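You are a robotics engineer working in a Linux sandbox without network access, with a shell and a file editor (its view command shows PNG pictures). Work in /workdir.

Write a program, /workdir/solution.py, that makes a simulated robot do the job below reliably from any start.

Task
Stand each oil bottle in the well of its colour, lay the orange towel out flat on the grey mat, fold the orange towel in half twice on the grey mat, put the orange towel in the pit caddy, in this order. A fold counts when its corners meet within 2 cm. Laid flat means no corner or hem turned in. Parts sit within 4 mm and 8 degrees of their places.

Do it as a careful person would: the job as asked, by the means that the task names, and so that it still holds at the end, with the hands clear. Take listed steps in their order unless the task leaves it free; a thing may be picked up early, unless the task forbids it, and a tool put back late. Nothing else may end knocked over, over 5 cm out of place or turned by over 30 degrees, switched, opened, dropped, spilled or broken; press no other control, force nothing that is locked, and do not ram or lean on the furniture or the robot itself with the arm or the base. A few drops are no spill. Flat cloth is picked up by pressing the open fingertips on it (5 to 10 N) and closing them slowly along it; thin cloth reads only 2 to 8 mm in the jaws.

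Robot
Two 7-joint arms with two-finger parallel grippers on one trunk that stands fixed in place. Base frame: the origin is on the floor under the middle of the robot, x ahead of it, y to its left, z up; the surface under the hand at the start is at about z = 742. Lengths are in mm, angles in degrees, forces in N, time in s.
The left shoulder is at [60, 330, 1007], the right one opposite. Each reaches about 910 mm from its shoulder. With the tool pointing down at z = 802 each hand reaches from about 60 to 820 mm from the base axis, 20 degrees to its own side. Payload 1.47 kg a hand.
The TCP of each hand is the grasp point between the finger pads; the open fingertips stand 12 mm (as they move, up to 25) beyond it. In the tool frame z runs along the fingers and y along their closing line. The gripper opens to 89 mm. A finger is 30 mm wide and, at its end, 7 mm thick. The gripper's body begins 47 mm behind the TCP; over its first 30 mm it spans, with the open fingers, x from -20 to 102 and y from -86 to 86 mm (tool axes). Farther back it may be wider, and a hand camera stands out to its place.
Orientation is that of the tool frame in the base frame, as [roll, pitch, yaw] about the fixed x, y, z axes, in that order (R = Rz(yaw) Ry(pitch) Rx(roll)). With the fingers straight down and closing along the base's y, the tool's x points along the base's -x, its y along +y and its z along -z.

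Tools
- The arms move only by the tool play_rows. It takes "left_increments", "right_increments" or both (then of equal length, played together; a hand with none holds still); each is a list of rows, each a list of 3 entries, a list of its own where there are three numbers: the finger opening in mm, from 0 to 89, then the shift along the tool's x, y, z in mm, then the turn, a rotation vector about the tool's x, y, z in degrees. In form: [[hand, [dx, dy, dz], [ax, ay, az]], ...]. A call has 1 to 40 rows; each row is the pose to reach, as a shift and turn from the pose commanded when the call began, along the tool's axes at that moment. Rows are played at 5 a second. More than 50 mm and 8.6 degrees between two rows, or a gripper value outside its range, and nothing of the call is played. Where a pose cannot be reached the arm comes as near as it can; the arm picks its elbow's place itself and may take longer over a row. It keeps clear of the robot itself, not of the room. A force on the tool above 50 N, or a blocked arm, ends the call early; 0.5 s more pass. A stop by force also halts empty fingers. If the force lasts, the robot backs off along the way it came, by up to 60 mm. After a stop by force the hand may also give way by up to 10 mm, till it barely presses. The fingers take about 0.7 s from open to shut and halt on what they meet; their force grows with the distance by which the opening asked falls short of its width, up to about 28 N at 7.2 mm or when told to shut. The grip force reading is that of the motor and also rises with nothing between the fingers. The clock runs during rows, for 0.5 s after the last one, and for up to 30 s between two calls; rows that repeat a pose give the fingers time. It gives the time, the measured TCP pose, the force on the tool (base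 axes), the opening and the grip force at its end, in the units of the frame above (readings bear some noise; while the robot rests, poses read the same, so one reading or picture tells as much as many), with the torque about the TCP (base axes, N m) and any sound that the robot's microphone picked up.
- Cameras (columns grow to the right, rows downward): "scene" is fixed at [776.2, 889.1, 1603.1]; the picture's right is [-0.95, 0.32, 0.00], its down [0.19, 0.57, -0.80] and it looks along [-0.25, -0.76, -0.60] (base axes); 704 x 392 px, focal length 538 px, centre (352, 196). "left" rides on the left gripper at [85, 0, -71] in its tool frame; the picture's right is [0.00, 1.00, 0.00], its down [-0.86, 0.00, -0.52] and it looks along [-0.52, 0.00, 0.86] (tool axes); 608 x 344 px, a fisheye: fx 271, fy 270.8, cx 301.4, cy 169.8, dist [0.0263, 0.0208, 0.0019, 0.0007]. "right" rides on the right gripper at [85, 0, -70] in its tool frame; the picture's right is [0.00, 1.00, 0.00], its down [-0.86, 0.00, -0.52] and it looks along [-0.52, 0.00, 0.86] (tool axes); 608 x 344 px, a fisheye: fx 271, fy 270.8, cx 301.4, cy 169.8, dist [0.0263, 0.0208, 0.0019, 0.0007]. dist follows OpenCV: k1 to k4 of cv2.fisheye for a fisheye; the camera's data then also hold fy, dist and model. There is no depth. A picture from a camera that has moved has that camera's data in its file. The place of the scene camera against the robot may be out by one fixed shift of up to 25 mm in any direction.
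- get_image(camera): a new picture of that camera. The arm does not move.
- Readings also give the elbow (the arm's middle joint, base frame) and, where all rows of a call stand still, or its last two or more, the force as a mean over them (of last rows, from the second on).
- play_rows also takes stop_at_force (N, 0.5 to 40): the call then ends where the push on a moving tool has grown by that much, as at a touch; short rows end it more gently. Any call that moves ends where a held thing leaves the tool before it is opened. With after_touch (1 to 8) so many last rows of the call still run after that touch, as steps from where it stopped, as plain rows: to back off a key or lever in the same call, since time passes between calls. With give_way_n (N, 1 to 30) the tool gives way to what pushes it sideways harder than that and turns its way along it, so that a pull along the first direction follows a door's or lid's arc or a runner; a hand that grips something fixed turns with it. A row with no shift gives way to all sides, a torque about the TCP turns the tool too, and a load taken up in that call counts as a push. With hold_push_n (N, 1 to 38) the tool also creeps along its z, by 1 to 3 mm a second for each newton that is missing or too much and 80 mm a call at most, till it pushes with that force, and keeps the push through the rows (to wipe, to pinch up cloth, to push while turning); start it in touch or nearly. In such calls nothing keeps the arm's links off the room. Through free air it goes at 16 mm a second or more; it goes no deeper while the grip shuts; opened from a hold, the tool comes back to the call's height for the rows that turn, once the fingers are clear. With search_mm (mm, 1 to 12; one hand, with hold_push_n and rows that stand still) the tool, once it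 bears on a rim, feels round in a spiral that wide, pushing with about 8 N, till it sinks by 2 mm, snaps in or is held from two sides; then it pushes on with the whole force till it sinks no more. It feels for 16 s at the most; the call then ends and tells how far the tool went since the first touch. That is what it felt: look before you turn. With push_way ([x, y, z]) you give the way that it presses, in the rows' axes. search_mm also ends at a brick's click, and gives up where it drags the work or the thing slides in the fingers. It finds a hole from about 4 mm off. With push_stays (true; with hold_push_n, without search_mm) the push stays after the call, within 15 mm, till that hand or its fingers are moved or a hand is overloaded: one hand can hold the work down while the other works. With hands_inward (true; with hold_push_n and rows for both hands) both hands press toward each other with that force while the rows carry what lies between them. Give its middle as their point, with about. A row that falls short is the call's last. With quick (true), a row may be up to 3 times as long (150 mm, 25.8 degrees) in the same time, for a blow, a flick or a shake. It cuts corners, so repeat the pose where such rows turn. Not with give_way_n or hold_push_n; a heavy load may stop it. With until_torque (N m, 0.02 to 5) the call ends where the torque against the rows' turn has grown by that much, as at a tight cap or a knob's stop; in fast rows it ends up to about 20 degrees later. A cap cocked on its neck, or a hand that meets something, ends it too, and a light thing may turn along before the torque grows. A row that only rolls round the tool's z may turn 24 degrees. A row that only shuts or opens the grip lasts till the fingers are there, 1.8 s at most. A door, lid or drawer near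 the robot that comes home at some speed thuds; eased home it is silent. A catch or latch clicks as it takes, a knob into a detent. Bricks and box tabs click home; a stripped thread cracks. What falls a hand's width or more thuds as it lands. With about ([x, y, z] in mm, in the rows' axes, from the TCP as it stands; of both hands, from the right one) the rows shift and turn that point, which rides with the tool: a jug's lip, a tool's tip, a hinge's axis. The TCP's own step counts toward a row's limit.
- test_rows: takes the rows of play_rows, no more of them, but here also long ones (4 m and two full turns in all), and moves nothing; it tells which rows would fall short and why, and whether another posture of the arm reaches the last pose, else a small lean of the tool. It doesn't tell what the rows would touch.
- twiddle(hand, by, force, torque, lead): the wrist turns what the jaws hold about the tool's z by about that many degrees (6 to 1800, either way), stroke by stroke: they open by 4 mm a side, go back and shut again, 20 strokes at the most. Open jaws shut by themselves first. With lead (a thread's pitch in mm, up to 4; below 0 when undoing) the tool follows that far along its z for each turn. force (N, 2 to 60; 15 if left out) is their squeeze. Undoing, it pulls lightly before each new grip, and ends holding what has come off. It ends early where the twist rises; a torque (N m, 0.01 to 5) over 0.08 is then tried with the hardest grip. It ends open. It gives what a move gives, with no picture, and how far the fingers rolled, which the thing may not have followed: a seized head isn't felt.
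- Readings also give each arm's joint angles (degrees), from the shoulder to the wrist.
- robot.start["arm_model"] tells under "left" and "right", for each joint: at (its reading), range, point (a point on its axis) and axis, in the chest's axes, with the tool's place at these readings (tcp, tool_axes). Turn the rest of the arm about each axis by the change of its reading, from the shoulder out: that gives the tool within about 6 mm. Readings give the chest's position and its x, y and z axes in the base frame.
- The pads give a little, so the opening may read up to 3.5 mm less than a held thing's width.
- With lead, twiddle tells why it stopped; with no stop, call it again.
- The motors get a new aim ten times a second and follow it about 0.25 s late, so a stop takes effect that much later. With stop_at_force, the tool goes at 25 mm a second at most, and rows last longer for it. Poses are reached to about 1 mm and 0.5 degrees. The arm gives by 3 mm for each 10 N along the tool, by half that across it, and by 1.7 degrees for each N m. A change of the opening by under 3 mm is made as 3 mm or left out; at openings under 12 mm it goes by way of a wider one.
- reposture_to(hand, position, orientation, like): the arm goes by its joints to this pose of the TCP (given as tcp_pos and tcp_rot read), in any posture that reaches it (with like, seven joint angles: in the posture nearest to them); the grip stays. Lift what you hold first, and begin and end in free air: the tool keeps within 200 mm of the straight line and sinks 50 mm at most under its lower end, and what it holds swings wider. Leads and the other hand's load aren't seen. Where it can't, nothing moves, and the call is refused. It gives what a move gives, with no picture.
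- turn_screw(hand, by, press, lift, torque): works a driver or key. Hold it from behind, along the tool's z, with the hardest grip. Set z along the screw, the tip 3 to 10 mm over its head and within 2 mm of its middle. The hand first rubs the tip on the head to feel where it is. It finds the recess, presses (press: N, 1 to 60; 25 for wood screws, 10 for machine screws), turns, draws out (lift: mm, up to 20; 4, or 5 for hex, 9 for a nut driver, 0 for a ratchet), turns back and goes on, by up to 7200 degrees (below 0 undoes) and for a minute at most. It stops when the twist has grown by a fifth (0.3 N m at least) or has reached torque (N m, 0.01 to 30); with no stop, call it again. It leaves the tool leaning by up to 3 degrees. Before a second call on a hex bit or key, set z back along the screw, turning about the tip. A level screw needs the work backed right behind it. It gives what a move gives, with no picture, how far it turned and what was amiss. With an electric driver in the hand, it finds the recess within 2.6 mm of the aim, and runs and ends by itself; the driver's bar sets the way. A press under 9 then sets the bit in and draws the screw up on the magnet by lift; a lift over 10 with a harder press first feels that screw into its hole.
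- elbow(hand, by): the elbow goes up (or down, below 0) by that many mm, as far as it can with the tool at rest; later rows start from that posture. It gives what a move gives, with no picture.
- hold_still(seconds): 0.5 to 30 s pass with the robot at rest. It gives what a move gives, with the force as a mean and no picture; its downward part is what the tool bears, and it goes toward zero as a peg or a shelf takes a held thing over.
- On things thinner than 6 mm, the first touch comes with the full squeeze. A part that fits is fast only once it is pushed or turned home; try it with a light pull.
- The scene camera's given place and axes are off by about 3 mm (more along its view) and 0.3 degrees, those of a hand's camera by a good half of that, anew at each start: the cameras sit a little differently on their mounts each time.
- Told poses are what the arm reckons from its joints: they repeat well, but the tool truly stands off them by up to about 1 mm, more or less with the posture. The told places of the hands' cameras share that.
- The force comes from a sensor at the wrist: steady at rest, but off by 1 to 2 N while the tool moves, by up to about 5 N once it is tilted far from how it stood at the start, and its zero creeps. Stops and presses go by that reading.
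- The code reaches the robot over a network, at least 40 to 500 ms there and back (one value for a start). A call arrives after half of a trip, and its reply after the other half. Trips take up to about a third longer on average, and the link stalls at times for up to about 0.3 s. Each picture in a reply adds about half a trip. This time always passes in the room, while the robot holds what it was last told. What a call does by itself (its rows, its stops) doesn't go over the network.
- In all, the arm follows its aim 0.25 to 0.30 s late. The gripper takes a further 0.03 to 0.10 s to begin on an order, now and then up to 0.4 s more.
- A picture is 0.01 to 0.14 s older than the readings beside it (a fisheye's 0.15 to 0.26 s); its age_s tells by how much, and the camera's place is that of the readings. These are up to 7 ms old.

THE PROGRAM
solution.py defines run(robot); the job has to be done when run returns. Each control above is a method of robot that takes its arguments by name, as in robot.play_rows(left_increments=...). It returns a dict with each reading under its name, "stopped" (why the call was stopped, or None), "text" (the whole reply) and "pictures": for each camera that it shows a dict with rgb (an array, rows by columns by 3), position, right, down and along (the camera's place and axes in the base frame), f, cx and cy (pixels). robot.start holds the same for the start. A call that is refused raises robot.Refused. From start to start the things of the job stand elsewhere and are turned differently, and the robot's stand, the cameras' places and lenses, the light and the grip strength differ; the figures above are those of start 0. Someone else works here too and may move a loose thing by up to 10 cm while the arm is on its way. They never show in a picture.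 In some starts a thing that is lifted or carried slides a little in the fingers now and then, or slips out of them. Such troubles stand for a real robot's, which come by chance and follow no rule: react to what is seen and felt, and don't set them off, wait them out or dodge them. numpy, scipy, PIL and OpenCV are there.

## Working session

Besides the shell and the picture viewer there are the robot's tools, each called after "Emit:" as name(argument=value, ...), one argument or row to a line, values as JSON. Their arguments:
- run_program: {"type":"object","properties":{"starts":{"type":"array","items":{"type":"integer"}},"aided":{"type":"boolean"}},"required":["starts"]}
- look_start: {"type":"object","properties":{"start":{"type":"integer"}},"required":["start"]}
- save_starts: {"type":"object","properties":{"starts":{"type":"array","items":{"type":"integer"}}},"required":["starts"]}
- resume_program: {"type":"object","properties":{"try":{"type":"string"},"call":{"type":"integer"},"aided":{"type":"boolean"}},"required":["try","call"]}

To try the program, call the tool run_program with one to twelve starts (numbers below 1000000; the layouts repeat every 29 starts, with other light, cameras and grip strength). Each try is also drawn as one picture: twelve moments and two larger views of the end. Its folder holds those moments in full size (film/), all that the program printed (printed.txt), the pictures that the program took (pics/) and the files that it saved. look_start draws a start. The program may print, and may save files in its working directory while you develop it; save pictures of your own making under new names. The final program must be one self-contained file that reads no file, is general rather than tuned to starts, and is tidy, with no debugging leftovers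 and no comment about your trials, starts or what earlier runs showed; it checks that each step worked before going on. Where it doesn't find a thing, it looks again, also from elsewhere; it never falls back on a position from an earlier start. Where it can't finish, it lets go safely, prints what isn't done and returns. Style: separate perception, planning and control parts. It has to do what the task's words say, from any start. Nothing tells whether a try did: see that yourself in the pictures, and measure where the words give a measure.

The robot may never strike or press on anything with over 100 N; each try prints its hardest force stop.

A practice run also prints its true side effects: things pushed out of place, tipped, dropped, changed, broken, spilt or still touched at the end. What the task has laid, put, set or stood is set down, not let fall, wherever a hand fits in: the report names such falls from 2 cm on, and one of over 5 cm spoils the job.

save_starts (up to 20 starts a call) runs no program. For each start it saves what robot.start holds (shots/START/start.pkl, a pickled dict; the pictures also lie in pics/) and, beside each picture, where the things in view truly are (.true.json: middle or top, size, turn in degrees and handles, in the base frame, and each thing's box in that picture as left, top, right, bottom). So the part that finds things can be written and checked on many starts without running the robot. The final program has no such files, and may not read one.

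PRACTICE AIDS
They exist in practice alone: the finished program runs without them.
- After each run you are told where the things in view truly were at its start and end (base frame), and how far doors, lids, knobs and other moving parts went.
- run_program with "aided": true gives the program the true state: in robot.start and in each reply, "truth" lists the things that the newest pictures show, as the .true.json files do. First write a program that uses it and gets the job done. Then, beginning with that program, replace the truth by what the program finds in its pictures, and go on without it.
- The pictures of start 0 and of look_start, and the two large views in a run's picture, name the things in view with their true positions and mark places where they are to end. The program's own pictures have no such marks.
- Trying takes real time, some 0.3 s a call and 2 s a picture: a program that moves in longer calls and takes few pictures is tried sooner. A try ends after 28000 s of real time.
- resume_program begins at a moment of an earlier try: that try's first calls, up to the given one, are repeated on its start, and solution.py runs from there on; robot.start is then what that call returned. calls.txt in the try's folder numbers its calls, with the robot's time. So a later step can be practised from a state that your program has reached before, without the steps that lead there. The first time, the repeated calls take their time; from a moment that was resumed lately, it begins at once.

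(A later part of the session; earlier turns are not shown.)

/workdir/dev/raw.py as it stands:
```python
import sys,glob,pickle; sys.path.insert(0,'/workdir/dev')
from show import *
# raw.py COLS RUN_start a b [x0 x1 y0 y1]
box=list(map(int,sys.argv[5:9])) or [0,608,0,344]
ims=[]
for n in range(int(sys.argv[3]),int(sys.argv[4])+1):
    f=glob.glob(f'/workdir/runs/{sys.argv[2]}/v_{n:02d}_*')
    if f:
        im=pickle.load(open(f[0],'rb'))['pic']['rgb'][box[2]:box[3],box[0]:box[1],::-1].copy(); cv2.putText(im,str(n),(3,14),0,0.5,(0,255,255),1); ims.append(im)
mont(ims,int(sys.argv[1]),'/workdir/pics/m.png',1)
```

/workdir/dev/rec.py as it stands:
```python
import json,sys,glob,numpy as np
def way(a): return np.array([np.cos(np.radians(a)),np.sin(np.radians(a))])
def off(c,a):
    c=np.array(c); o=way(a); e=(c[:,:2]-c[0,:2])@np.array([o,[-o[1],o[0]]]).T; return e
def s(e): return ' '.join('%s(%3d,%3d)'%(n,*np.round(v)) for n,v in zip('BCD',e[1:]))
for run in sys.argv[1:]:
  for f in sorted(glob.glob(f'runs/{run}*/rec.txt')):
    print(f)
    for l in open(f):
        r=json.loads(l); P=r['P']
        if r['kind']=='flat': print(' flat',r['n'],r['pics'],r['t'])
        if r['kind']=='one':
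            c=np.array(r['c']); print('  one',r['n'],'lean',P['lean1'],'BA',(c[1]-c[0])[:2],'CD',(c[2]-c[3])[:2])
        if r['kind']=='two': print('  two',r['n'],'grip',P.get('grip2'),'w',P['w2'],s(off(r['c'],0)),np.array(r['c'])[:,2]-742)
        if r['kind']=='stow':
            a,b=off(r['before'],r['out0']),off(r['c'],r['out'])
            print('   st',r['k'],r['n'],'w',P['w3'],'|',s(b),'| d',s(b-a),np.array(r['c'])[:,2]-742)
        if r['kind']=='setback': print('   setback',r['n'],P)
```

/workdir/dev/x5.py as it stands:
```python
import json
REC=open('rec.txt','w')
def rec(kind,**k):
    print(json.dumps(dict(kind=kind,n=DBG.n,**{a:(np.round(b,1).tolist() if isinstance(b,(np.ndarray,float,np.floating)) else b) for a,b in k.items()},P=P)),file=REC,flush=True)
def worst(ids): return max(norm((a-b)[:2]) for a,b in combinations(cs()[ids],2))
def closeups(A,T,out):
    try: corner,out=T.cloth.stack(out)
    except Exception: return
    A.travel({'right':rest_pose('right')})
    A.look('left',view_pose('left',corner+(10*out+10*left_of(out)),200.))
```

```bash
cd /workdir && python3 dev/rec.py 082 | grep -v '^   st'; python3 dev/an7.py 082
```

```text
runs/082_start163568/rec.txt
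 flat 25 4 359.5
  one 27 lean 65.0 BA [ 1. 12.] CD [17.  9.]
  two 28 grip 0.0 w 9.0 B(  2, 12) C( -1, 19) D( -7,  0) [ 2.  5. 14. 21.]
 flat 40 6 806.0
  one 42 lean 0.0 BA [-21.  18.] CD [11. 17.]
  two 43 grip 0.0 w 9.0 B(-21, 19) C( -1,  5) D( -4,  7) [ 2.  2. 11. 19.]
runs/082_start346004/rec.txt
 flat 23 4 352.8
  one 25 lean 65.0 BA [-14.  16.] CD [10. 15.]
  two 26 grip 0.0 w 9.2 B(-14, 17) C( -4,  7) D(-12,  2) [ 3.  5. 14. 20.]
 flat 38 5 808.8
  one 40 lean 0.0 BA [-24.  13.] CD [16. 10.]
  two 41 grip 0.0 w 9.2 B(-25, 13) C(  1,  9) D( -9,  6) [ 2.  6.  9. 19.]
runs/082_start56639/rec.txt
 flat 25 6 455.1
  one 27 lean 65.0 BA [3. 6.] CD [10.  7.]
  two 28 grip 0.0 w 13.3 B(  3,  6) C(-64,-47) D( -3, -7) [ 4. 11. 12. 18.]
 flat 42 13 1175.7
  one 44 lean 0.0 BA [-22.  15.] CD [ 9. 14.]
  two 45 grip 0.0 w 12.5 B(-23, 17) C(  0, 13) D(  0, 10) [ 2.  5. 10. 20.]
runs/082_start639317/rec.txt
 flat 22 3 244.3
  one 24 lean 0.0 BA [-26.  22.] CD [ 7. 20.]
  two 25 grip 0.0 w 10.5 B(-26, 22) C( -3, 14) D(-12, 14) [ 5.  3. 14. 16.]
 flat 43 17 1118.8
  one 45 lean 65.0 BA [-28.   7.] CD [-21.  12.]
  two 46 grip 0.0 w 13.3 B(-28,  8) C(-24, 10) D( -4, -4) [ 5.  8. 18. 11.]
runs/082_start702274/rec.txt
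 flat 23 4 304.0
  one 25 lean 0.0 BA [6. 0.] CD [8. 0.]
  two 26 grip 0.0 w 9.7 B(  7,  0) C(  4, 10) D(  4,-10) [ 2.  8.  8. 24.]
 flat 44 12 1004.0
  one 46 lean 65.0 BA [3. 4.] CD [-5.  5.]
  two 47 grip 0.0 w 8.4 B(  3,  3) C(  1,  7) D( -2,-10) [ 3.  9. 17. 21.]
runs/082_start771643/rec.txt
 flat 27 4 350.6
  one 29 lean 0.0 BA [-4. -8.] CD [-7. -7.]
  two 30 grip 0.0 w 11.3 B( -4, -8) C( -7,  5) D(  3,-18) [ 2.  8.  6. 21.]
 flat 42 6 795.5
  one 44 lean 65.0 BA [-11.  -2.] CD [-7. -1.]
  two 45 grip 0.0 w 11.3 B(-11, -2) C( -9,  6) D(  0,-15) [ 2.  8. 13. 22.]
runs/082_start796840/rec.txt
 flat 31 8 580.2
  one 33 lean 0.0 BA [-22.  19.] CD [12. 20.]
  two 34 grip 0.0 w 11.6 B(-22, 20) C(-11,  2) D( -6, -2) [ 2. 11.  7. 32.]
 flat 45 5 1014.9
  one 47 lean 65.0 BA [4. 2.] CD [8. 3.]
  two 48 grip 0.0 w 10.9 B(  5,  2) C( -3,  8) D( -7,-12) [ 2.  7. 17. 24.]
runs/082_start809710/rec.txt
 flat 28 4 302.7
  one 30 lean 0.0 BA [-21.  10.] CD [12. 11.]
  two 31 grip 0.0 w 12.0 B(-20, 10) C( -1,  8) D( -9,  3) [ 5.  8. 14. 22.]
 flat 42 5 703.7
  one 44 lean 65.0 BA [-25.  14.] CD [ 0. 12.]
  two 45 grip 0.0 w 8.9 B(-24, 15) C( -6,  9) D(  3, -1) [ 2.  9. 11. 16.]
runs/082_start814277/rec.txt
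 flat 28 7 511.9
  one 30 lean 0.0 BA [11.  6.] CD [19.  7.]
  two 31 grip 0.0 w 8.8 B( 11,  6) C( 13, 11) D(  1, -4) [ 2.  4. 12. 22.]
 flat 47 10 1145.6
  one 49 lean 65.0 BA [ 5. 16.] CD [16. 14.]
  two 50 grip 0.0 w 9.6 B(  6, 15) C(  7,  9) D( -8,  6) [ 2.  4. 14. 19.]
runs/082_start823078/rec.txt
 flat 25 6 435.1
  one 27 lean 65.0 BA [-13.  15.] CD [11. 15.]
  two 28 grip 0.0 w 11.2 B(-13, 15) C(-50,-36) D( -8,  8) [ 5.  6. 12. 23.]
 flat 34 5 763.5
  one 36 lean 0.0 BA [ 1. 11.] CD [ 9. 13.]
  two 37 grip 0.0 w 8.8 B(  2, 11) C(  6, 17) D( -4, 10) [ 2.  6. 13. 21.]
runs/082_start83553/rec.txt
 flat 28 5 430.3
  one 30 lean 0.0 BA [-20.  20.] CD [13. 20.]
  two 31 grip 0.0 w 8.4 B(-19, 21) C( -5, 10) D(-16,  4) [ 3.  4. 16. 19.]
 flat 45 8 1031.9
  one 47 lean 65.0 BA [-11.  19.] CD [13. 20.]
  two 48 grip 0.0 w 13.2 B( -9, 20) C( -3,  7) D(-10,  1) [ 5.  2. 15. 21.]
runs/082_start89932/rec.txt
83553   36 k2 g 0 b50 a31 w 12.4 11.6 11.6 11.6 11.2 | B(-19, 20) C(  0,  8) D(-15,  9) 28| d B(  1,  3) C( -1,  6) D(  4,  5) >  29
771643  47 k0 g 0 b50 a31 w 14.9 12.0 12.0 11.3 11.3 | B(-11, -2) C( -9,  6) D(  0,-15) 23| d B(  2,  3) C( -1,  7) D( -5,  7) >  22
771643  35 k2 g 0 b50 a31 w 14.9 12.0 12.0 11.5 11.5 | B( -3, -6) C( -7,  9) D(  1,-15) 26| d B( -4,  3) C(-12,  5) D(-10,  6) >  25
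814277  36 k2 g 0 b50 a31 w 12.8 12.4 12.4 12.0 12.0 | B( 12,  2) C( 14,  6) D(  1, -6) 17| d B( -1,  0) C(  0,  0) D( -1, -1) >  18
56639   51 k2 g 0 b50 a31 w 12.5 12.5 12.5 12.5 12.2 | B(-21, 16) C( -1, 12) D( -3, 10) 26| d B(  4,  1) C(  2,  3) D(  2,  4) >  24
346004  29 k0 g 0 b50 a31 w 14.4 12.7 12.7 12.0 12.5 | B(-14, 17) C( -4,  7) D(-12,  2) 22| d B( 15, -7) C( 15, -2) D( 16,  1) >  12
346004  43 k0 g 0 b50 a31 w 15.5 13.6 13.6 13.6 13.6 | B(-25, 12) C(  1,  9) D( -9,  6) 28| d B(  2,  3) C( -7,  3) D(  3,  4) >  28
796840  36 k0 g 0 b57 a31 w 12.5 11.9 11.9 11.6 11.6 | B(-23, 19) C(-11,  1) D( -6, -2) 30| d B(  7, -3) C(  6,  1) D(  5,  1) >  22
639317  48 k0 g 0 b57 a31 w 13.3 12.9 12.9 11.9 11.9 | B(-28,  7) C(-24,  9) D( -4, -4) 29| d B(  8,  3) C(  7,  3) D( 10, -3) >  32
163568  45 k0 g 0 b57 a31 w 13.4 12.5 12.5 12.2 12.2 | B(-22, 18) C( -1,  5) D( -4,  7) 28| d B(  2, -2) C(  4, -2) D(  7, -2) >  26
83553   50 k0 g 0 b57 a31 w 14.0 13.2 13.2 12.8 12.8 | B( -8, 20) C( -3,  7) D(-10,  1) 22| d B(  3,  2) C(  6, -1) D(  8, -1) >  23
823078  39 k0 g 0 b57 a31 w 14.3 13.6 13.6 13.3 13.3 | B(  2, 11) C(  6, 17) D( -4, 10) 18| d B(  1,  2) C(  0, -1) D(  6, -1) >  17
163568  33 k2 g 0 b57 a31 w 16.3 16.0 16.0 15.7 13.4 | B(  2, 13) C(  3, 19) D( -4, 10) 19| d B(  9,  2) C(  5, -2) D(  4, -1) >  19
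809710  36 k2 g 0 b57 a31 w 15.1 14.9 14.9 14.9 14.4 | B(-13, 11) C(  4,  9) D(  0,  0) 17| d B(  6,  6) C(  3,  5) D(  6,  8) >  19
796840  50 k0 g 0 b57 a31 w 15.2 14.5 14.5 14.5 14.5 | B(  5,  2) C( -3,  8) D( -7,-12) 20| d B( -1,  3) C( 11,  3) D( 14,  5) >  18
796840  39 k2 g12 b50 a31 w 14.9 14.5 14.5 13.9 13.5 | B(-16, 15) C( -5,  2) D( -1, -1) 22| d B( -4,  4) C( -2,  3) D( -1,  8) >  28
346004  32 k2 g12 b50 a31 w 16.4 15.3 15.3 15.3 13.6 | B(  1, 10) C( 11,  5) D(  4,  3) 12| d B( 11, -7) C( 11, -9) D( 15, -3) >  23
771643  32 k0 g12 b50 a31 w 15.6 13.9 13.9 13.9 13.9 | B( -4, -8) C( -7,  5) D(  4,-18) 25| d B(  1,  3) C(  1,  4) D( -2,  2) >  26
814277  33 k0 g12 b50 a31 w 16.8 16.1 15.6 13.9 13.9 | B( 12,  5) C( 14, 10) D(  1, -4) 19| d B(  1, -3) C(  0, -4) D(  1, -2) >  17
83553   33 k0 g12 b50 a31 w 16.4 14.4 14.0 14.0 14.0 | B(-19, 21) C( -5, 10) D(-16,  4) 28| d B(  0, -1) C(  5, -2) D(  1,  5) >  28
702274  52 k2 g12 b50 a31 w 15.2 14.4 14.4 14.1 14.1 | B(-17, 14) C(-21, 17) D(-25,  3) 27| d B(  2, -1) C(  2,  1) D(  2,  3) >  26
56639   48 k0 g12 b50 a31 w 16.7 14.4 14.4 14.4 14.4 | B(-24, 16) C( -1, 13) D( -1, 10) 29| d B(  3,  0) C( -1, -1) D( -2,  0) >  26
83553   53 k2 g12 b50 a31 w 16.8 15.6 15.6 15.2 14.4 | B( -5, 22) C(  3,  6) D( -2,  0) 23| d B(  8,  2) C(  2,  1) D(  5,  1) >  24
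346004  46 k2 g12 b50 a31 w 15.5 15.3 15.3 15.3 15.3 | B(-23, 15) C( -7, 12) D( -6, 10) 28| d B(  4,  1) C( -2,  5) D( -2,  6) >  25
702274  49 k0 g12 b50 a31 w 17.3 16.3 16.3 16.0 16.0 | B(  3,  3) C(  0,  7) D( -1,-10) 17| d B(-20, 11) C(-21, 10) D(-24, 13) >  27
809710  33 k0 g12 b57 a31 w 14.4 13.9 13.9 13.9 13.9 | B(-20, 10) C( -1,  8) D( -9,  3) 22| d B(  7,  2) C(  5,  1) D(  9, -3) >  17
163568  48 k2 g12 b57 a31 w 14.7 14.1 14.1 14.1 14.1 | B(-20, 16) C(  3,  3) D(  3,  5) 26| d B( 12, -3) C(  6,  0) D(  2, -1) >  19
771643  50 k2 g12 b57 a31 w 16.1 14.4 14.4 14.4 14.4 | B( -9,  1) C(-10, 13) D( -5, -8) 22| d B(  7,  2) C(  6,  0) D(  9,  0) >  22
163568  30 k0 g12 b57 a31 w 15.4 15.4 15.4 15.4 14.7 | B(  3, 12) C(  0, 19) D( -7,  0) 20| d B( -1,  1) C(  3,  0) D(  3, 10) >  19
702274  31 k2 g12 b57 a31 w 18.1 16.0 15.6 15.2 14.8 | B( 11, -2) C( 10,  9) D(  9,-10) 20| d B(  0, -2) C( -1,  1) D(  2,  1) >  20
796840  53 k2 g12 b57 a31 w 16.8 16.5 16.5 15.8 14.9 | B(  4,  5) C(  8, 11) D(  7, -7) 18| d B( -3,  0) C( -2,  2) D( -1,  6) >  14
823078  42 k2 g12 b57 a31 w 17.3 15.6 15.6 15.3 15.0 | B(  4, 13) C(  7, 16) D(  2,  9) 17| d B(  3,  1) C(  3,  1) D(  6, -1) >  20
814277  52 k0 g12 b57 a31 w 17.6 15.6 15.6 15.1 15.1 | B(  5, 15) C(  6, 10) D( -8,  5) 17| d B(  5, -2) C(  5, -2) D(  2,  3) >  17
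814277  55 k2 g12 b57 a31 w 18.8 16.8 16.3 15.1 15.1 | B( 10, 14) C( 11,  8) D( -6,  8) 17| d B(  6, -4) C(  4, -1) D(  4,  1) >  19
702274  28 k0 g12 b57 a31 w 17.3 15.6 15.6 15.2 15.2 | B(  7,  0) C(  4, 10) D(  4,-10) 20| d B(  4, -2) C(  7, -1) D(  5, -1) >  20
```

```bash
cd /workdir && grep -n -A26 "^purple" runs/082_start89932/log.txt | cut -c1-210 | head -50; grep -n "pic 1[0-9]" runs/082_start89932/log.txt | cut -c1-30 | head -3; python3 dev/raw.py 3 082_start89932 14 19
```

```text
87:purple BottleGrasp(grip=Grip(depth=0.0, height=66.0, width=26.0, opening=46.0, release=42.0, turns=(0.0, 180.0), pitches=range(0, 21, 5)), pitch=0, pick_yaw=272.92093714001203, place_yaw=272.92093714001203)
88-   . 105.9 play l5 [639.5, 82.2, 913.8] F[0.0, 0.2, -0.2] w45.9/0.1 q[13, 35, 14, 78, -9, 68, -59] e[262, 270, 1217]   
89-pic 16 left [[342, -12, 743], [445, 57, 749], [400, 90, 757], [358, -112, 766]] 0.28
90-   . 107.2 play l3 [637.0, 80.6, 858.9] F[0.0, 0.1, 0.5] w45.9/0.0 q[13, 38, 14, 83, -10, 61, -58] e[270, 268, 1208]   
91-   . 109.7 play l10 [636.7, 80.4, 809.5] F[0.1, -0.1, 0.0] w45.9/0.2 q[13, 41, 14, 86, -11, 54, -58] e[282, 265, 1194] {'stop_at_force': 5.0}  
92-   . 111.3 play l3 [636.7, 80.7, 809.8] F[0.3, 0.1, 0.0] w26.0/27.3 q[13, 41, 14, 86, -11, 54, -58] e[283, 266, 1194]   
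93-   . 112.9 play l5 [636.1, 80.6, 913.0] F[0.1, 0.3, -0.6] w26.0/27.9 q[13, 34, 15, 79, -9, 68, -58] e[260, 271, 1220]   
94-   . 114.3 play l6 [531.2, -23.4, 914.9] F[0.1, 0.1, -0.1] w0.0/22.2 q[22, 26, 19, 92, -10, 63, -44] e[215, 249, 1247]  stopped in row 6 (left hand): the held thing left the tool;  is now the measured one 
95-pic 17 left [[342, -12, 743], [445, 57, 749], [400, 90, 757], [358, -112, 766]] 0.28
96-   . 115.7 play l2 [530.9, -23.4, 914.5] F[0.3, 0.1, 0.0] w41.9/0.0 q[22, 26, 19, 92, -10, 63, -44] e[215, 249, 1247]   
97-   . 116.5 play l1 [530.9, -23.5, 914.5] F[0.3, 0.3, -0.1] w41.9/0.2 q[22, 26, 19, 92, -10, 63, -44] e[215, 249, 1247]   
98-   . 119.5 play l12 [544.7, 76.3, 945.5] F[0.2, 0.0, -0.2] w88.7/0.0 q[18, 3, 10, 124, -1, 32, 1] e[123, 300, 1296]   
99-pic 18 left [[342, -12, 743], [445, 57, 749], [400, 90, 757], [358, -112, 766]] 0.28
100-survey Caddy(middle=array([527.12300911,  46.9836323 ]), row=array([-0.04527767,  0.99897444]), side=-1, order=('purple', 'blue', 'red', 'yellow', 'green')) {'red': array([527.00427613,  47.55512674]), 'yel
101-   . 122.3 play l9 [539.6, 38.3, 945.6] F[0.0, 0.1, -0.1] w88.7/0.0 q[27, 9, 9, 114, -24, 44, 64] e[143, 276, 1288]   
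102-pic 19 left [[342, -12, 743], [445, 57, 749], [400, 90, 757], [358, -112, 766]] 0.28
103-survey Caddy(middle=array([526.99487735,  48.55331802]), row=array([-0.04506775,  0.99898393]), side=-1, order=('purple', 'blue', 'red', 'yellow', 'green')) {'red': array([526.93634775,  49.10382347]), 'yel
104-   . 126.4 play l15 [571.2, 101.1, 945.3] F[-0.1, 0.3, 0.2] w88.7/0.0 q[4, 9, 16, 115, 19, 43, -60] e[155, 308, 1288]   
105-pic 20 left [[342, -12, 743], [445, 57, 749], [400, 90, 757], [358, -112, 766]] 0.28
106-survey Caddy(middle=array([526.74790313,  46.45567654]), row=array([-0.04537158,  0.99897018]), side=-1, order=('purple', 'blue', 'red', 'yellow', 'green')) {'red': array([526.79549964,  46.90494422]), 'yel
107-   . 129.3 play l9 [544.7, 74.8, 945.6] F[0.0, 0.0, -0.2] w88.7/0.0 q[14, 4, 14, 124, -2, 32, 1] e[124, 301, 1295]   
108-pic 21 left [[342, -12, 743], [445, 57, 749], [400, 90, 757], [358, -112, 766]] 0.28
109-survey Caddy(middle=array([527.46776556,  47.06337258]), row=array([-0.04527275,  0.99897466]), side=-1, order=('purple', 'blue', 'red', 'yellow', 'green')) {'red': array([527.41429814,  47.46543537]), 'yel
110-   . 130.9 play l3 [544.2, 75.3, 944.8] F[0.1, 0.1, 0.0] w88.7/0.1 q[14, 3, 14, 125, -2, 31, 2] e[122, 301, 1296]   
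111-pic 22 left [[342, -12, 743], [445, 57, 749], [400, 90, 757], [358, -112, 766]] 0.28
112-survey Caddy(middle=array([527.20706243,  47.00249774]), row=array([-0.04605753,  0.99893879]), side=-1, order=('purple', 'blue', 'red', 'yellow', 'green')) {'red': array([527.22464808,  47.53551326]), 'yel
113-   . 133.8 play l9 [539.1, 38.2, 945.6] F[0.1, -0.2, 0.2] w88.7/0.0 q[24, 10, 12, 114, -25, 46, 64] e[147, 278, 1286]   
51:pic 10 left [[342, -12, 743
57:pic 11 left [[342, -12, 743
60:pic 12 left [[342, -12, 743
```

View /workdir/pics/m.png

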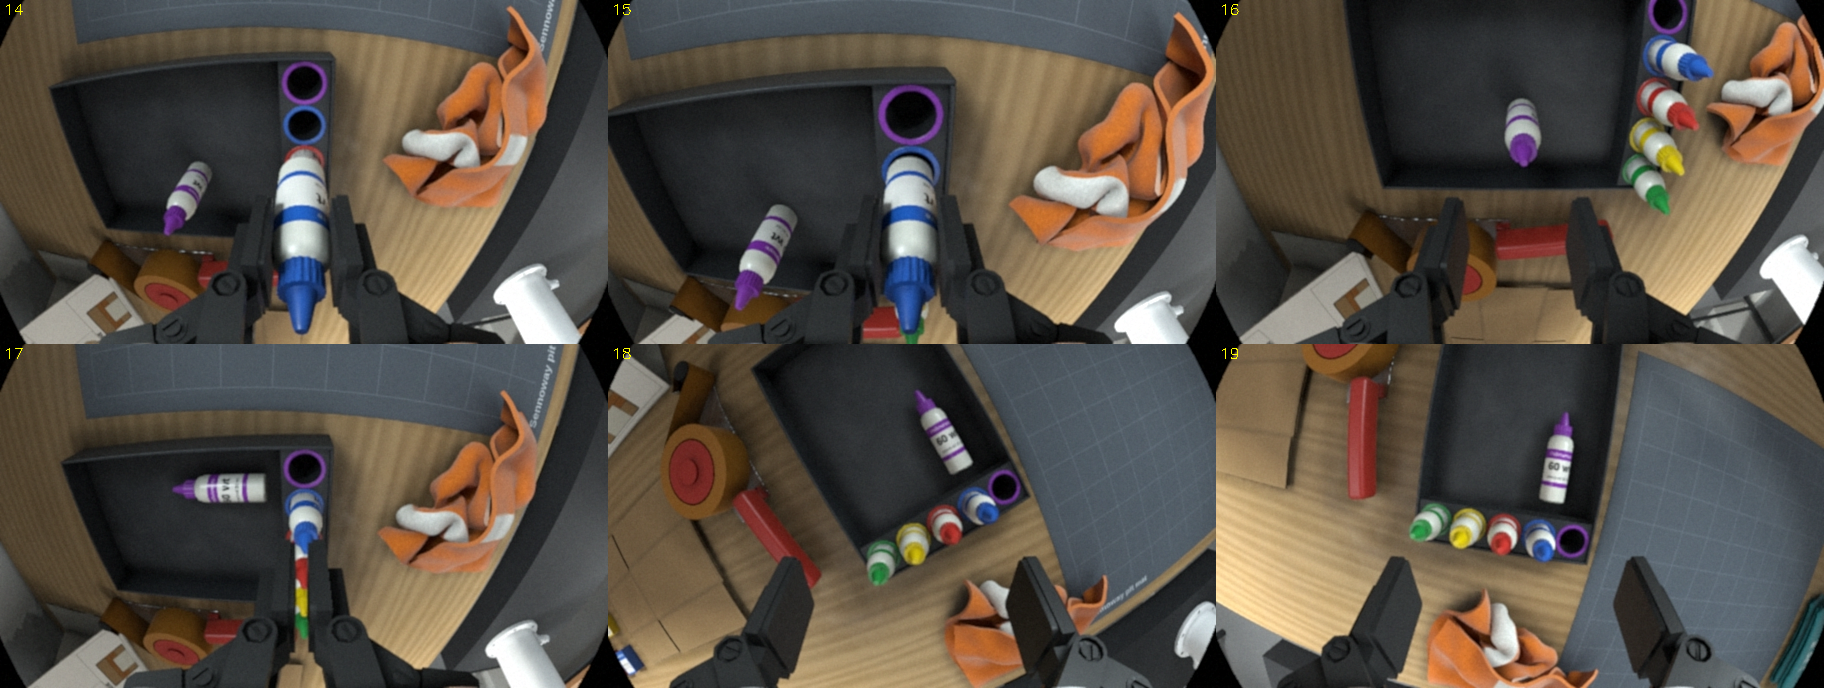

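```bash
cd /workdir; wc -l src/*.py dev/x3.py dev/x5.py dev/e82.py dev/hook.py; cat src/a_base.py src/b_see.py
```

```text
  133 src/a_base.py
  256 src/b_see.py
  196 src/b_see2.py
  130 src/c_plan.py
  312 src/c_plan2.py
  139 src/c_plan3.py
  130 src/d_ctl.py
  184 src/e_bottles.py
  240 src/e_towel.py
   20 dev/x3.py
   10 dev/x5.py
   31 dev/e82.py
   41 dev/hook.py
 1822 total
"""Stands the oil bottles in their wells, spreads and folds the towel, and puts it in the caddy.

The file has five parts: geometry, perception, planning, control and the steps of the job.
Lengths are in mm, angles in degrees, forces in N; places are in the robot's base frame.
"""
from collections import namedtuple
from contextlib import suppress
from itertools import combinations, permutations, product

import cv2
import numpy as np
from scipy.spatial.transform import Rotation

# The robot
HANDS = ("left", "right")
SHOULDER = {"left": np.array([60.0, 330.0, 1007.0]), "right": np.array([60.0, -330.0, 1007.0])}
WRIST_TO_TCP = 247.0
WRIST_OFFSET = 76.0
FULL_STRETCH = 640.0            # shoulder to wrist, with the elbow not quite straight
EASY_STRETCH = 625.0
ELBOW_ROOM = 300.0              # a wrist nearer to its shoulder drives the elbow back
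CAMERA_IN_TOOL = np.array([85.0, 0.0, -71.0])
CLEAR_VIEW = 21.0               # from the tool's z to the middle of what the fingers leave free
TIP = 25.0                      # how far the nearly shut fingertips stand beyond the TCP
OPEN = 89.0

# The things
TABLE = 742.0
HUES = {"red": 4.0, "yellow": 54.0, "green": 135.0, "blue": 218.0, "purple": 283.0}
RIM = 776.5                     # height of the rings on the wells
WELL_PITCH = 35.5
WELLS_TO_TRAY = 135.0           # from the row of wells to the middle of the tray
CADDY_SIZE = (274.0, 184.0)
WELLS_TO_MIDDLE = 115.0
FLOOR = 744.5                   # floor of the tray and of the wells
BOTTLE_RADIUS = 13.0
BOTTLE_HEIGHT = 95.0
CAP_HEIGHT = 78.0               # middle of the cap over the bottle's foot
FOOT_HIDDEN = 1.3               # the foot's rounded edge looks this much farther off than it is
MAT_SIZE = np.array([494.0, 474.0])
TOWEL_LENGTH, TOWEL_WIDTH = 372.0, 257.0
CARRY = 1135.0                  # height of fingertips that carry the hanging towel
FRONT = 45.0                    # how far behind the mat's front edge the towel is laid
WIDE_HOLD = 285.0               # hands farther apart than this don't hold a short hem
DIAGONAL_HOLD = 348.0           # nor, beyond this, a long one
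RIGHT_LIMIT = -260.0            # other things lie to the right of this, from the mat's middle
WALL = -340.0                   # and the right elbow meets the wall here
MARGIN = 3.0                    # the towel's outline looks this much larger than it is
PACKET = np.array([194.0, 136.0])       # the towel, folded twice
BESIDE = 9.0                    # from an edge to the finger that is set down beside it
SCOOP = 8.0                     # how much further a hand leans as it shuts on an edge
GENTLE = 12.0                   # an opening that holds the packet without shifting its layers
TRAIL_SLANT = 30.0
TRAIL_SKEW = 25.0


# ======================================================================================
# Geometry
# ======================================================================================

Pose = namedtuple("Pose", "pos yaw lean grip")
Pose.__doc__ = """A pose of a hand: the tool points down with its camera toward the heading
`yaw`; then the fingers swing out along the level vector `lean`, by its length in degrees."""


def pose_at(xy, z, yaw, grip, lean=(0.0, 0.0)):
    return Pose(np.array([xy[0], xy[1], z], float), float(yaw), np.array(lean, float), float(grip))


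def norm(v):
    return float(np.linalg.norm(v))


def unit(v):
    return np.asarray(v, float) / max(norm(v), 1e-9)


def wrap(angle):
    return (angle + 180.0) % 360.0 - 180.0


def heading(v):
    return float(np.degrees(np.arctan2(v[1], v[0])))


def way(angle):
    return np.array([np.cos(np.radians(angle)), np.sin(np.radians(angle))])


def left_of(v):
    return np.array([-v[1], v[0]])


def swing(lean):
    return Rotation.from_rotvec([lean[1], -lean[0], 0.0], degrees=True)


def rotation(pose):
    return swing(pose.lean) * Rotation.from_euler("xyz", [180.0, 0.0, pose.yaw], degrees=True)


def pose_from(position, turn, grip):
    axis = turn.apply([0.0, 0.0, 1.0])
    lean = unit(axis[:2]) * np.degrees(np.arctan2(norm(axis[:2]), -axis[2]))
    yaw = heading((swing(lean).inv() * turn).apply([1.0, 0.0, 0.0]))
    return Pose(np.array(position, float), yaw, lean, grip)


def fingertip(pose):
    return pose.pos + rotation(pose).apply([0.0, 0.0, TIP])


def by_fingertip(pose):
    """The pose that has its fingertips where the given one has its TCP."""
    return pose._replace(pos=2 * pose.pos - fingertip(pose))


def shifted(pose, xy=(0.0, 0.0), z=0.0):
    return pose._replace(pos=pose.pos + [xy[0], xy[1], z])


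def project(picture, points):
    """Pixels (column, row) at which a hand camera shows points of the base frame."""
    d = np.asarray(points, float) - picture["position"]
    x, y, z = d @ picture["right"], d @ picture["down"], d @ picture["along"]
    r = np.maximum(np.hypot(x, y), 1e-9)
    angle = np.arctan2(r, z)
    k, a2 = picture["dist"], angle * angle
    scale = angle * (1 + a2 * (k[0] + a2 * (k[1] + a2 * (k[2] + a2 * k[3])))) / r
    return np.stack([picture["cx"] + picture["f"] * x * scale,
                     picture["cy"] + picture["fy"] * y * scale], -1)


# ======================================================================================
# Perception
# ======================================================================================

def gripper_mask(picture, tool):
    """Pixels that the hand's own fingers and body may cover."""
    half = tool.grip / 2
    reach = TIP - 13.0 * (tool.grip / OPEN) ** 3
    boxes = [((-22, 24), (-70, 70), (-75, -50))]
    for side in (-1, 1):
        boxes.append(((-17, 17), (side * (half - 3), side * (half + 12)), (-25, reach + 3)))
        boxes.append(((-17, 19), (side * (half - 3), side * (half + 24)), (-50, reach - 32)))
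    mask = np.zeros(picture["rgb"].shape[:2], np.uint8)
    for xs, ys, zs in boxes:
        points = [(x, y, z) for x in xs for y in np.linspace(*ys, 5) for z in zs]
        pixels = project(picture, tool.pos + rotation(tool).apply(points))
        cv2.fillConvexPoly(mask, cv2.convexHull(np.int32(np.clip(pixels, -2000, 2000))), 1)
    return mask


def sample(picture, points):
    """Colours (0 to 1) at a grid of points, and where the camera really sees them."""
    pixels = project(picture, points).astype(np.float32)
    columns, rows = pixels[..., 0], pixels[..., 1]
    rgb = cv2.remap(picture["rgb"], columns, rows, cv2.INTER_LINEAR).astype(np.float32) / 255
    seen = cv2.remap(1 - picture["covered"], columns, rows, cv2.INTER_NEAREST) > 0
    seen &= np.hypot(columns - picture["cx"], rows - picture["cy"]) < 1.13 * picture["f"]
    return rgb, seen


class Plan:
    """A picture laid out on a level plane; rows run along x and columns along y."""

    def __init__(self, picture, middle, half, z, step):
        self.step, self.z = step, z
        half = np.broadcast_to(half, 2)
        self.origin = np.asarray(middle, float)[:2] - half
        x, y = np.meshgrid(*[o + np.arange(0, 2 * h + step / 2, step)
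                             for o, h in zip(self.origin, half)], indexing="ij")
        self.xy = np.dstack([x, y])
        self.rgb, self.seen = sample(picture, np.dstack([x, y, np.full_like(x, z)]))
        self.hue, self.saturation, self.value = cv2.split(cv2.cvtColor(self.rgb, cv2.COLOR_RGB2HSV))

    def place(self, row, column):
        return self.origin + self.step * np.array([row, column], float)

    def at(self, layer, xy):
        """Values of a layer at places; 0 off the plan."""
        index = (np.asarray(xy, float).reshape(1, -1, 2) - self.origin) / self.step
        index = index.astype(np.float32)
        values = cv2.remap(np.float32(layer), index[..., 1], index[..., 0], cv2.INTER_LINEAR)
        return values.reshape(np.shape(xy)[:-1])

    def disc(self, radius):
        size = 2 * int(round(radius / self.step)) + 1
        return cv2.getStructuringElement(cv2.MORPH_ELLIPSE, (size, size))

    def coloured(self, colour):
        least = 0.55 if colour == "yellow" else 0.38
        width = 11.0 if colour in ("red", "yellow") else 28.0
        return ((np.abs(wrap(self.hue - HUES[colour])) < width) & (self.saturation > least)
                & (self.value > 0.06) & self.seen)


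def circle(radius, count=24):
    return radius * np.array([way(a) for a in np.arange(count) * 360.0 / count])


# -------------------------------------------------------------------- bottles and caddy

Ring = namedtuple("Ring", "xy colour")


def band_kernel(step, inner, outer, facing=0.0, span=180.0):
    """Averages over a ring, or over its arc within `span` of a heading."""
    size = int(np.ceil(outer / step)) + 1
    x, y = np.mgrid[-size:size + 1, -size:size + 1] * step
    r = np.hypot(x, y)
    kernel = np.clip((outer - r) / step + 0.5, 0, 1) * np.clip((r - inner) / step + 0.5, 0, 1)
    kernel *= np.abs(wrap(np.degrees(np.arctan2(y, x)) - facing)) <= span
    return np.float32(kernel / kernel.sum())


def fit_circle(plan, layer, near, slack, high, low, facing=0.0, span=180.0):
    """The centre round which a layer is high between one pair of radii and low between another,
    and by how much."""
    fit = (cv2.filter2D(layer, -1, band_kernel(plan.step, *high, facing, span))
           - cv2.filter2D(layer, -1, band_kernel(plan.step, *low, facing, span)))
    fit[np.linalg.norm(plan.xy - near, axis=2) > slack] = -1.0
    weight = np.maximum(fit - 0.93 * fit.max(), 0)
    if not weight.any():
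        return near, 0.0
    return (plan.xy * weight[..., None]).sum((0, 1)) / weight.sum(), float(fit.max())


def centre_ring(picture, xy):
    """The exact middle of a bright ring round a dark hole that lies near xy."""
    plan = Plan(picture, xy, 24.0, RIM, 0.4)
    value = np.minimum(plan.value, np.percentile(plan.at(plan.value, xy + circle(15.3)), 60))
    return fit_circle(plan, value, xy, 5.0, (14.0, 16.6), (10.0, 12.6))[0]


def miss_of_foot(picture, foot, well, colour):
    """How far a held bottle, just over its well, has to move to line up with it.

    Its foot and the ring are measured in one picture, so the camera's own errors cancel.
    """
    facing = heading(picture["position"][:2] - well)
    plan = Plan(picture, foot, 30.0, foot[2], 0.3)
    white = plan.rgb.min(2)
    white = np.minimum(white / max(np.median(plan.at(white, foot[:2] + circle(5.0))), 0.05), 0.8)
    foot, edge = fit_circle(plan, white, foot[:2], 10.0, (11.5, 13.0), (13.0, 14.5), facing, 75.0)
    plan = Plan(picture, well, 28.0, RIM, 0.3)
    paint = np.float32(plan.saturation * plan.value * (np.abs(wrap(plan.hue - HUES[colour])) < 25))
    ring, clear = fit_circle(plan, paint, well, 6.0, (15.2, 17.0), (17.0, 18.8), facing, 70.0)
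    if edge < 0.15:
        return None
    dbg('   foot',r1(foot),'ring',r1(ring-well),round(edge,2),round(clear,2))
    return (ring if clear > 0.03 else well) - foot + FOOT_HIDDEN * way(facing + 180.0)


def find_rings(picture, middle, half):
    """Empty wells. A ring that glare has bleached comes without a colour."""
    plan = Plan(picture, middle, half, RIM, 1.25)
    shade = np.log(plan.value + 0.04)
    arcs = np.sort([cv2.filter2D(shade, -1, band_kernel(plan.step, 14.0, 16.6, facing, 22.5))
                    for facing in range(0, 360, 45)], axis=0)
    contrast = arcs[:3].mean(0) - cv2.filter2D(shade, -1, band_kernel(plan.step, -1.0, 11.5))
    contrast *= cv2.erode(np.uint8(plan.seen), plan.disc(12.0))
    peaks = (contrast > 0.6) & (contrast == cv2.dilate(contrast, plan.disc(14.0)))
    masks = {colour: plan.coloured(colour) for colour in HUES}
    rings = []
    for xy in plan.xy[peaks][np.argsort(-contrast[peaks])][:12]:
        xy = centre_ring(picture, xy)
        share = {c: plan.at(mask, xy + circle(15.3)).mean() for c, mask in masks.items()}
        colour = max(share, key=share.get)
        rings.append(Ring(xy, colour if share[colour] > 0.35 else None))
    return rings


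def find_standing(picture, middle, half):
    """Places of upright bottles by colour: a coloured cap on a white shoulder."""
    plan = Plan(picture, middle, half, FLOOR + CAP_HEIGHT, 0.8)
    found = {}
    for colour in HUES:
        mask = cv2.morphologyEx(np.uint8(plan.coloured(colour)), cv2.MORPH_CLOSE, plan.disc(1.0))
        _, gaps, stats, _ = cv2.connectedComponentsWithStats(1 - mask)
        mask[stats[gaps, cv2.CC_STAT_AREA] * plan.step ** 2 < 110.0] = 1        # glare on the cap
        mask = cv2.morphologyEx(mask, cv2.MORPH_OPEN, plan.disc(5.5))
        count, labels, stats, _ = cv2.connectedComponentsWithStats(mask)
        palest = 0.33
        for label in range(1, count):
            if not 170 < stats[label, cv2.CC_STAT_AREA] * plan.step ** 2 < 480:
                continue
            depth = cv2.distanceTransform(np.uint8(labels == label), cv2.DIST_L2, 5)
            depth = cv2.GaussianBlur(depth, (0, 0), 1.5)
            xy = plan.xy[depth > 0.85 * depth.max()].mean(0)
            facing = heading(picture["position"][:2] - xy)
            shoulder = [[*(xy + 12.0 * way(facing + a)), FLOOR + z]
                        for a in (-40, -20, 0, 20, 40) for z in (58.0, 63.0)]
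            rgb, _ = sample(picture, np.array([shoulder]))
            tint = np.median(1 - rgb.min(2) / (rgb.max(2) + 1e-3))
            bright = np.median(rgb.max(2)) > 0.5 * plan.at(plan.value, xy + circle(5.0, 8)).mean()
            if tint < palest and bright and plan.at(plan.seen, xy + circle(11.0)).mean() > 0.8:
                palest, found[colour] = tint, xy
    return found


class Caddy(namedtuple("Caddy", "middle row side order")):
    """`middle` is the middle well, `row` the direction in which the wells follow `order`,
    and `side` says whether the tray lies to the left (1) or right (-1) of that direction."""

    @property
    def inward(self):
        return self.side * left_of(self.row)

    @property
    def tray(self):
        return self.middle + WELLS_TO_TRAY * self.inward

    def well(self, colour):
        return self.middle + (self.order.index(colour) - 2) * WELL_PITCH * self.row

    def outline(self, margin=0.0):
        centre = self.middle + WELLS_TO_MIDDLE * self.inward
        long, short = np.array(CADDY_SIZE) / 2 + margin
        return np.array([centre + a * long * self.inward + b * short * self.row
                         for a, b in ((-1, -1), (-1, 1), (1, 1), (1, -1))])

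    def distance(self, xy):
        """How far a place lies outside the caddy; below 0 inside it."""
        return -cv2.pointPolygonTest(np.float32(self.outline()), (float(xy[0]), float(xy[1])), True)


def fit_row(places, indices):
    """Middle and direction of the row of wells through places with known numbers."""
    places, along = np.array(places), (np.array(indices) - 2.0) * WELL_PITCH
    row = unit((along - along.mean()) @ (places - places.mean(0)))
    return places.mean(0) - along.mean() * row, row


def find_row(rings):
    """Five rings in a row at the wells' pitch, in their order."""
    for first, last in combinations(rings, 2):
        if abs(norm(last.xy - first.xy) - 4 * WELL_PITCH) < 7:
            wanted = np.linspace(first.xy, last.xy, 5)
            row = [min(rings, key=lambda ring: norm(ring.xy - xy)) for xy in wanted]
            if all(norm(ring.xy - xy) < 3.5 for ring, xy in zip(row, wanted)):
                return row
    return None


def read_caddy(picture, row):
    """The caddy from its five empty wells; None if their colours can't be told."""
    named = [ring.colour for ring in row if ring.colour]
    if len(set(named)) < max(4, len(named)):
        return None
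    spare = [colour for colour in HUES if colour not in named]
    order = tuple(ring.colour or spare[0] for ring in row)
    middle, direction = fit_row([ring.xy for ring in row], range(5))
    plan = Plan(picture, middle, 280.0, RIM - 10, 2.0)

    def wall_brightness(caddy):
        corners = caddy.outline(-3.0)
        walls = np.concatenate([np.linspace(corners[a], corners[b], 30)[6:]
                                for a, b in ((0, 3), (1, 2))])
        seen = plan.at(plan.seen, walls) > 0.9
        return np.median(plan.at(plan.value, walls)[seen]) if seen.sum() > 8 else 1.0

    return min((Caddy(middle, direction, side, order) for side in (1, -1)), key=wall_brightness)


def refit_caddy(caddy, rings, bottles):
    """A known caddy's new place, from its empty wells and the bottles in the others."""
    marks = [(ring.xy, ring.colour) for ring in rings] + [(xy, c) for c, xy in bottles.items()]
    named = [(xy, caddy.order.index(colour)) for xy, colour in marks if colour]
    trials = [caddy]
    for (a, i), (b, j) in combinations(named, 2):
        if i != j and abs(norm(a - b) - abs(i - j) * WELL_PITCH) < 5:
            middle, row = fit_row([a, b], [i, j])
            trials.append(caddy._replace(middle=middle, row=row))
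    best = []
    for trial in trials:
        hits = {}
        for xy, colour in marks:
            for index, name in enumerate(caddy.order):
                if colour in (name, None) and norm(xy - trial.well(name)) < 5:
                    hits.setdefault(index, xy)
        if len(hits) > len(best):
            best = hits
    if len(best) < 3:
        return None
    middle, row = fit_row(list(best.values()), list(best))
    return caddy._replace(middle=middle, row=row)
```

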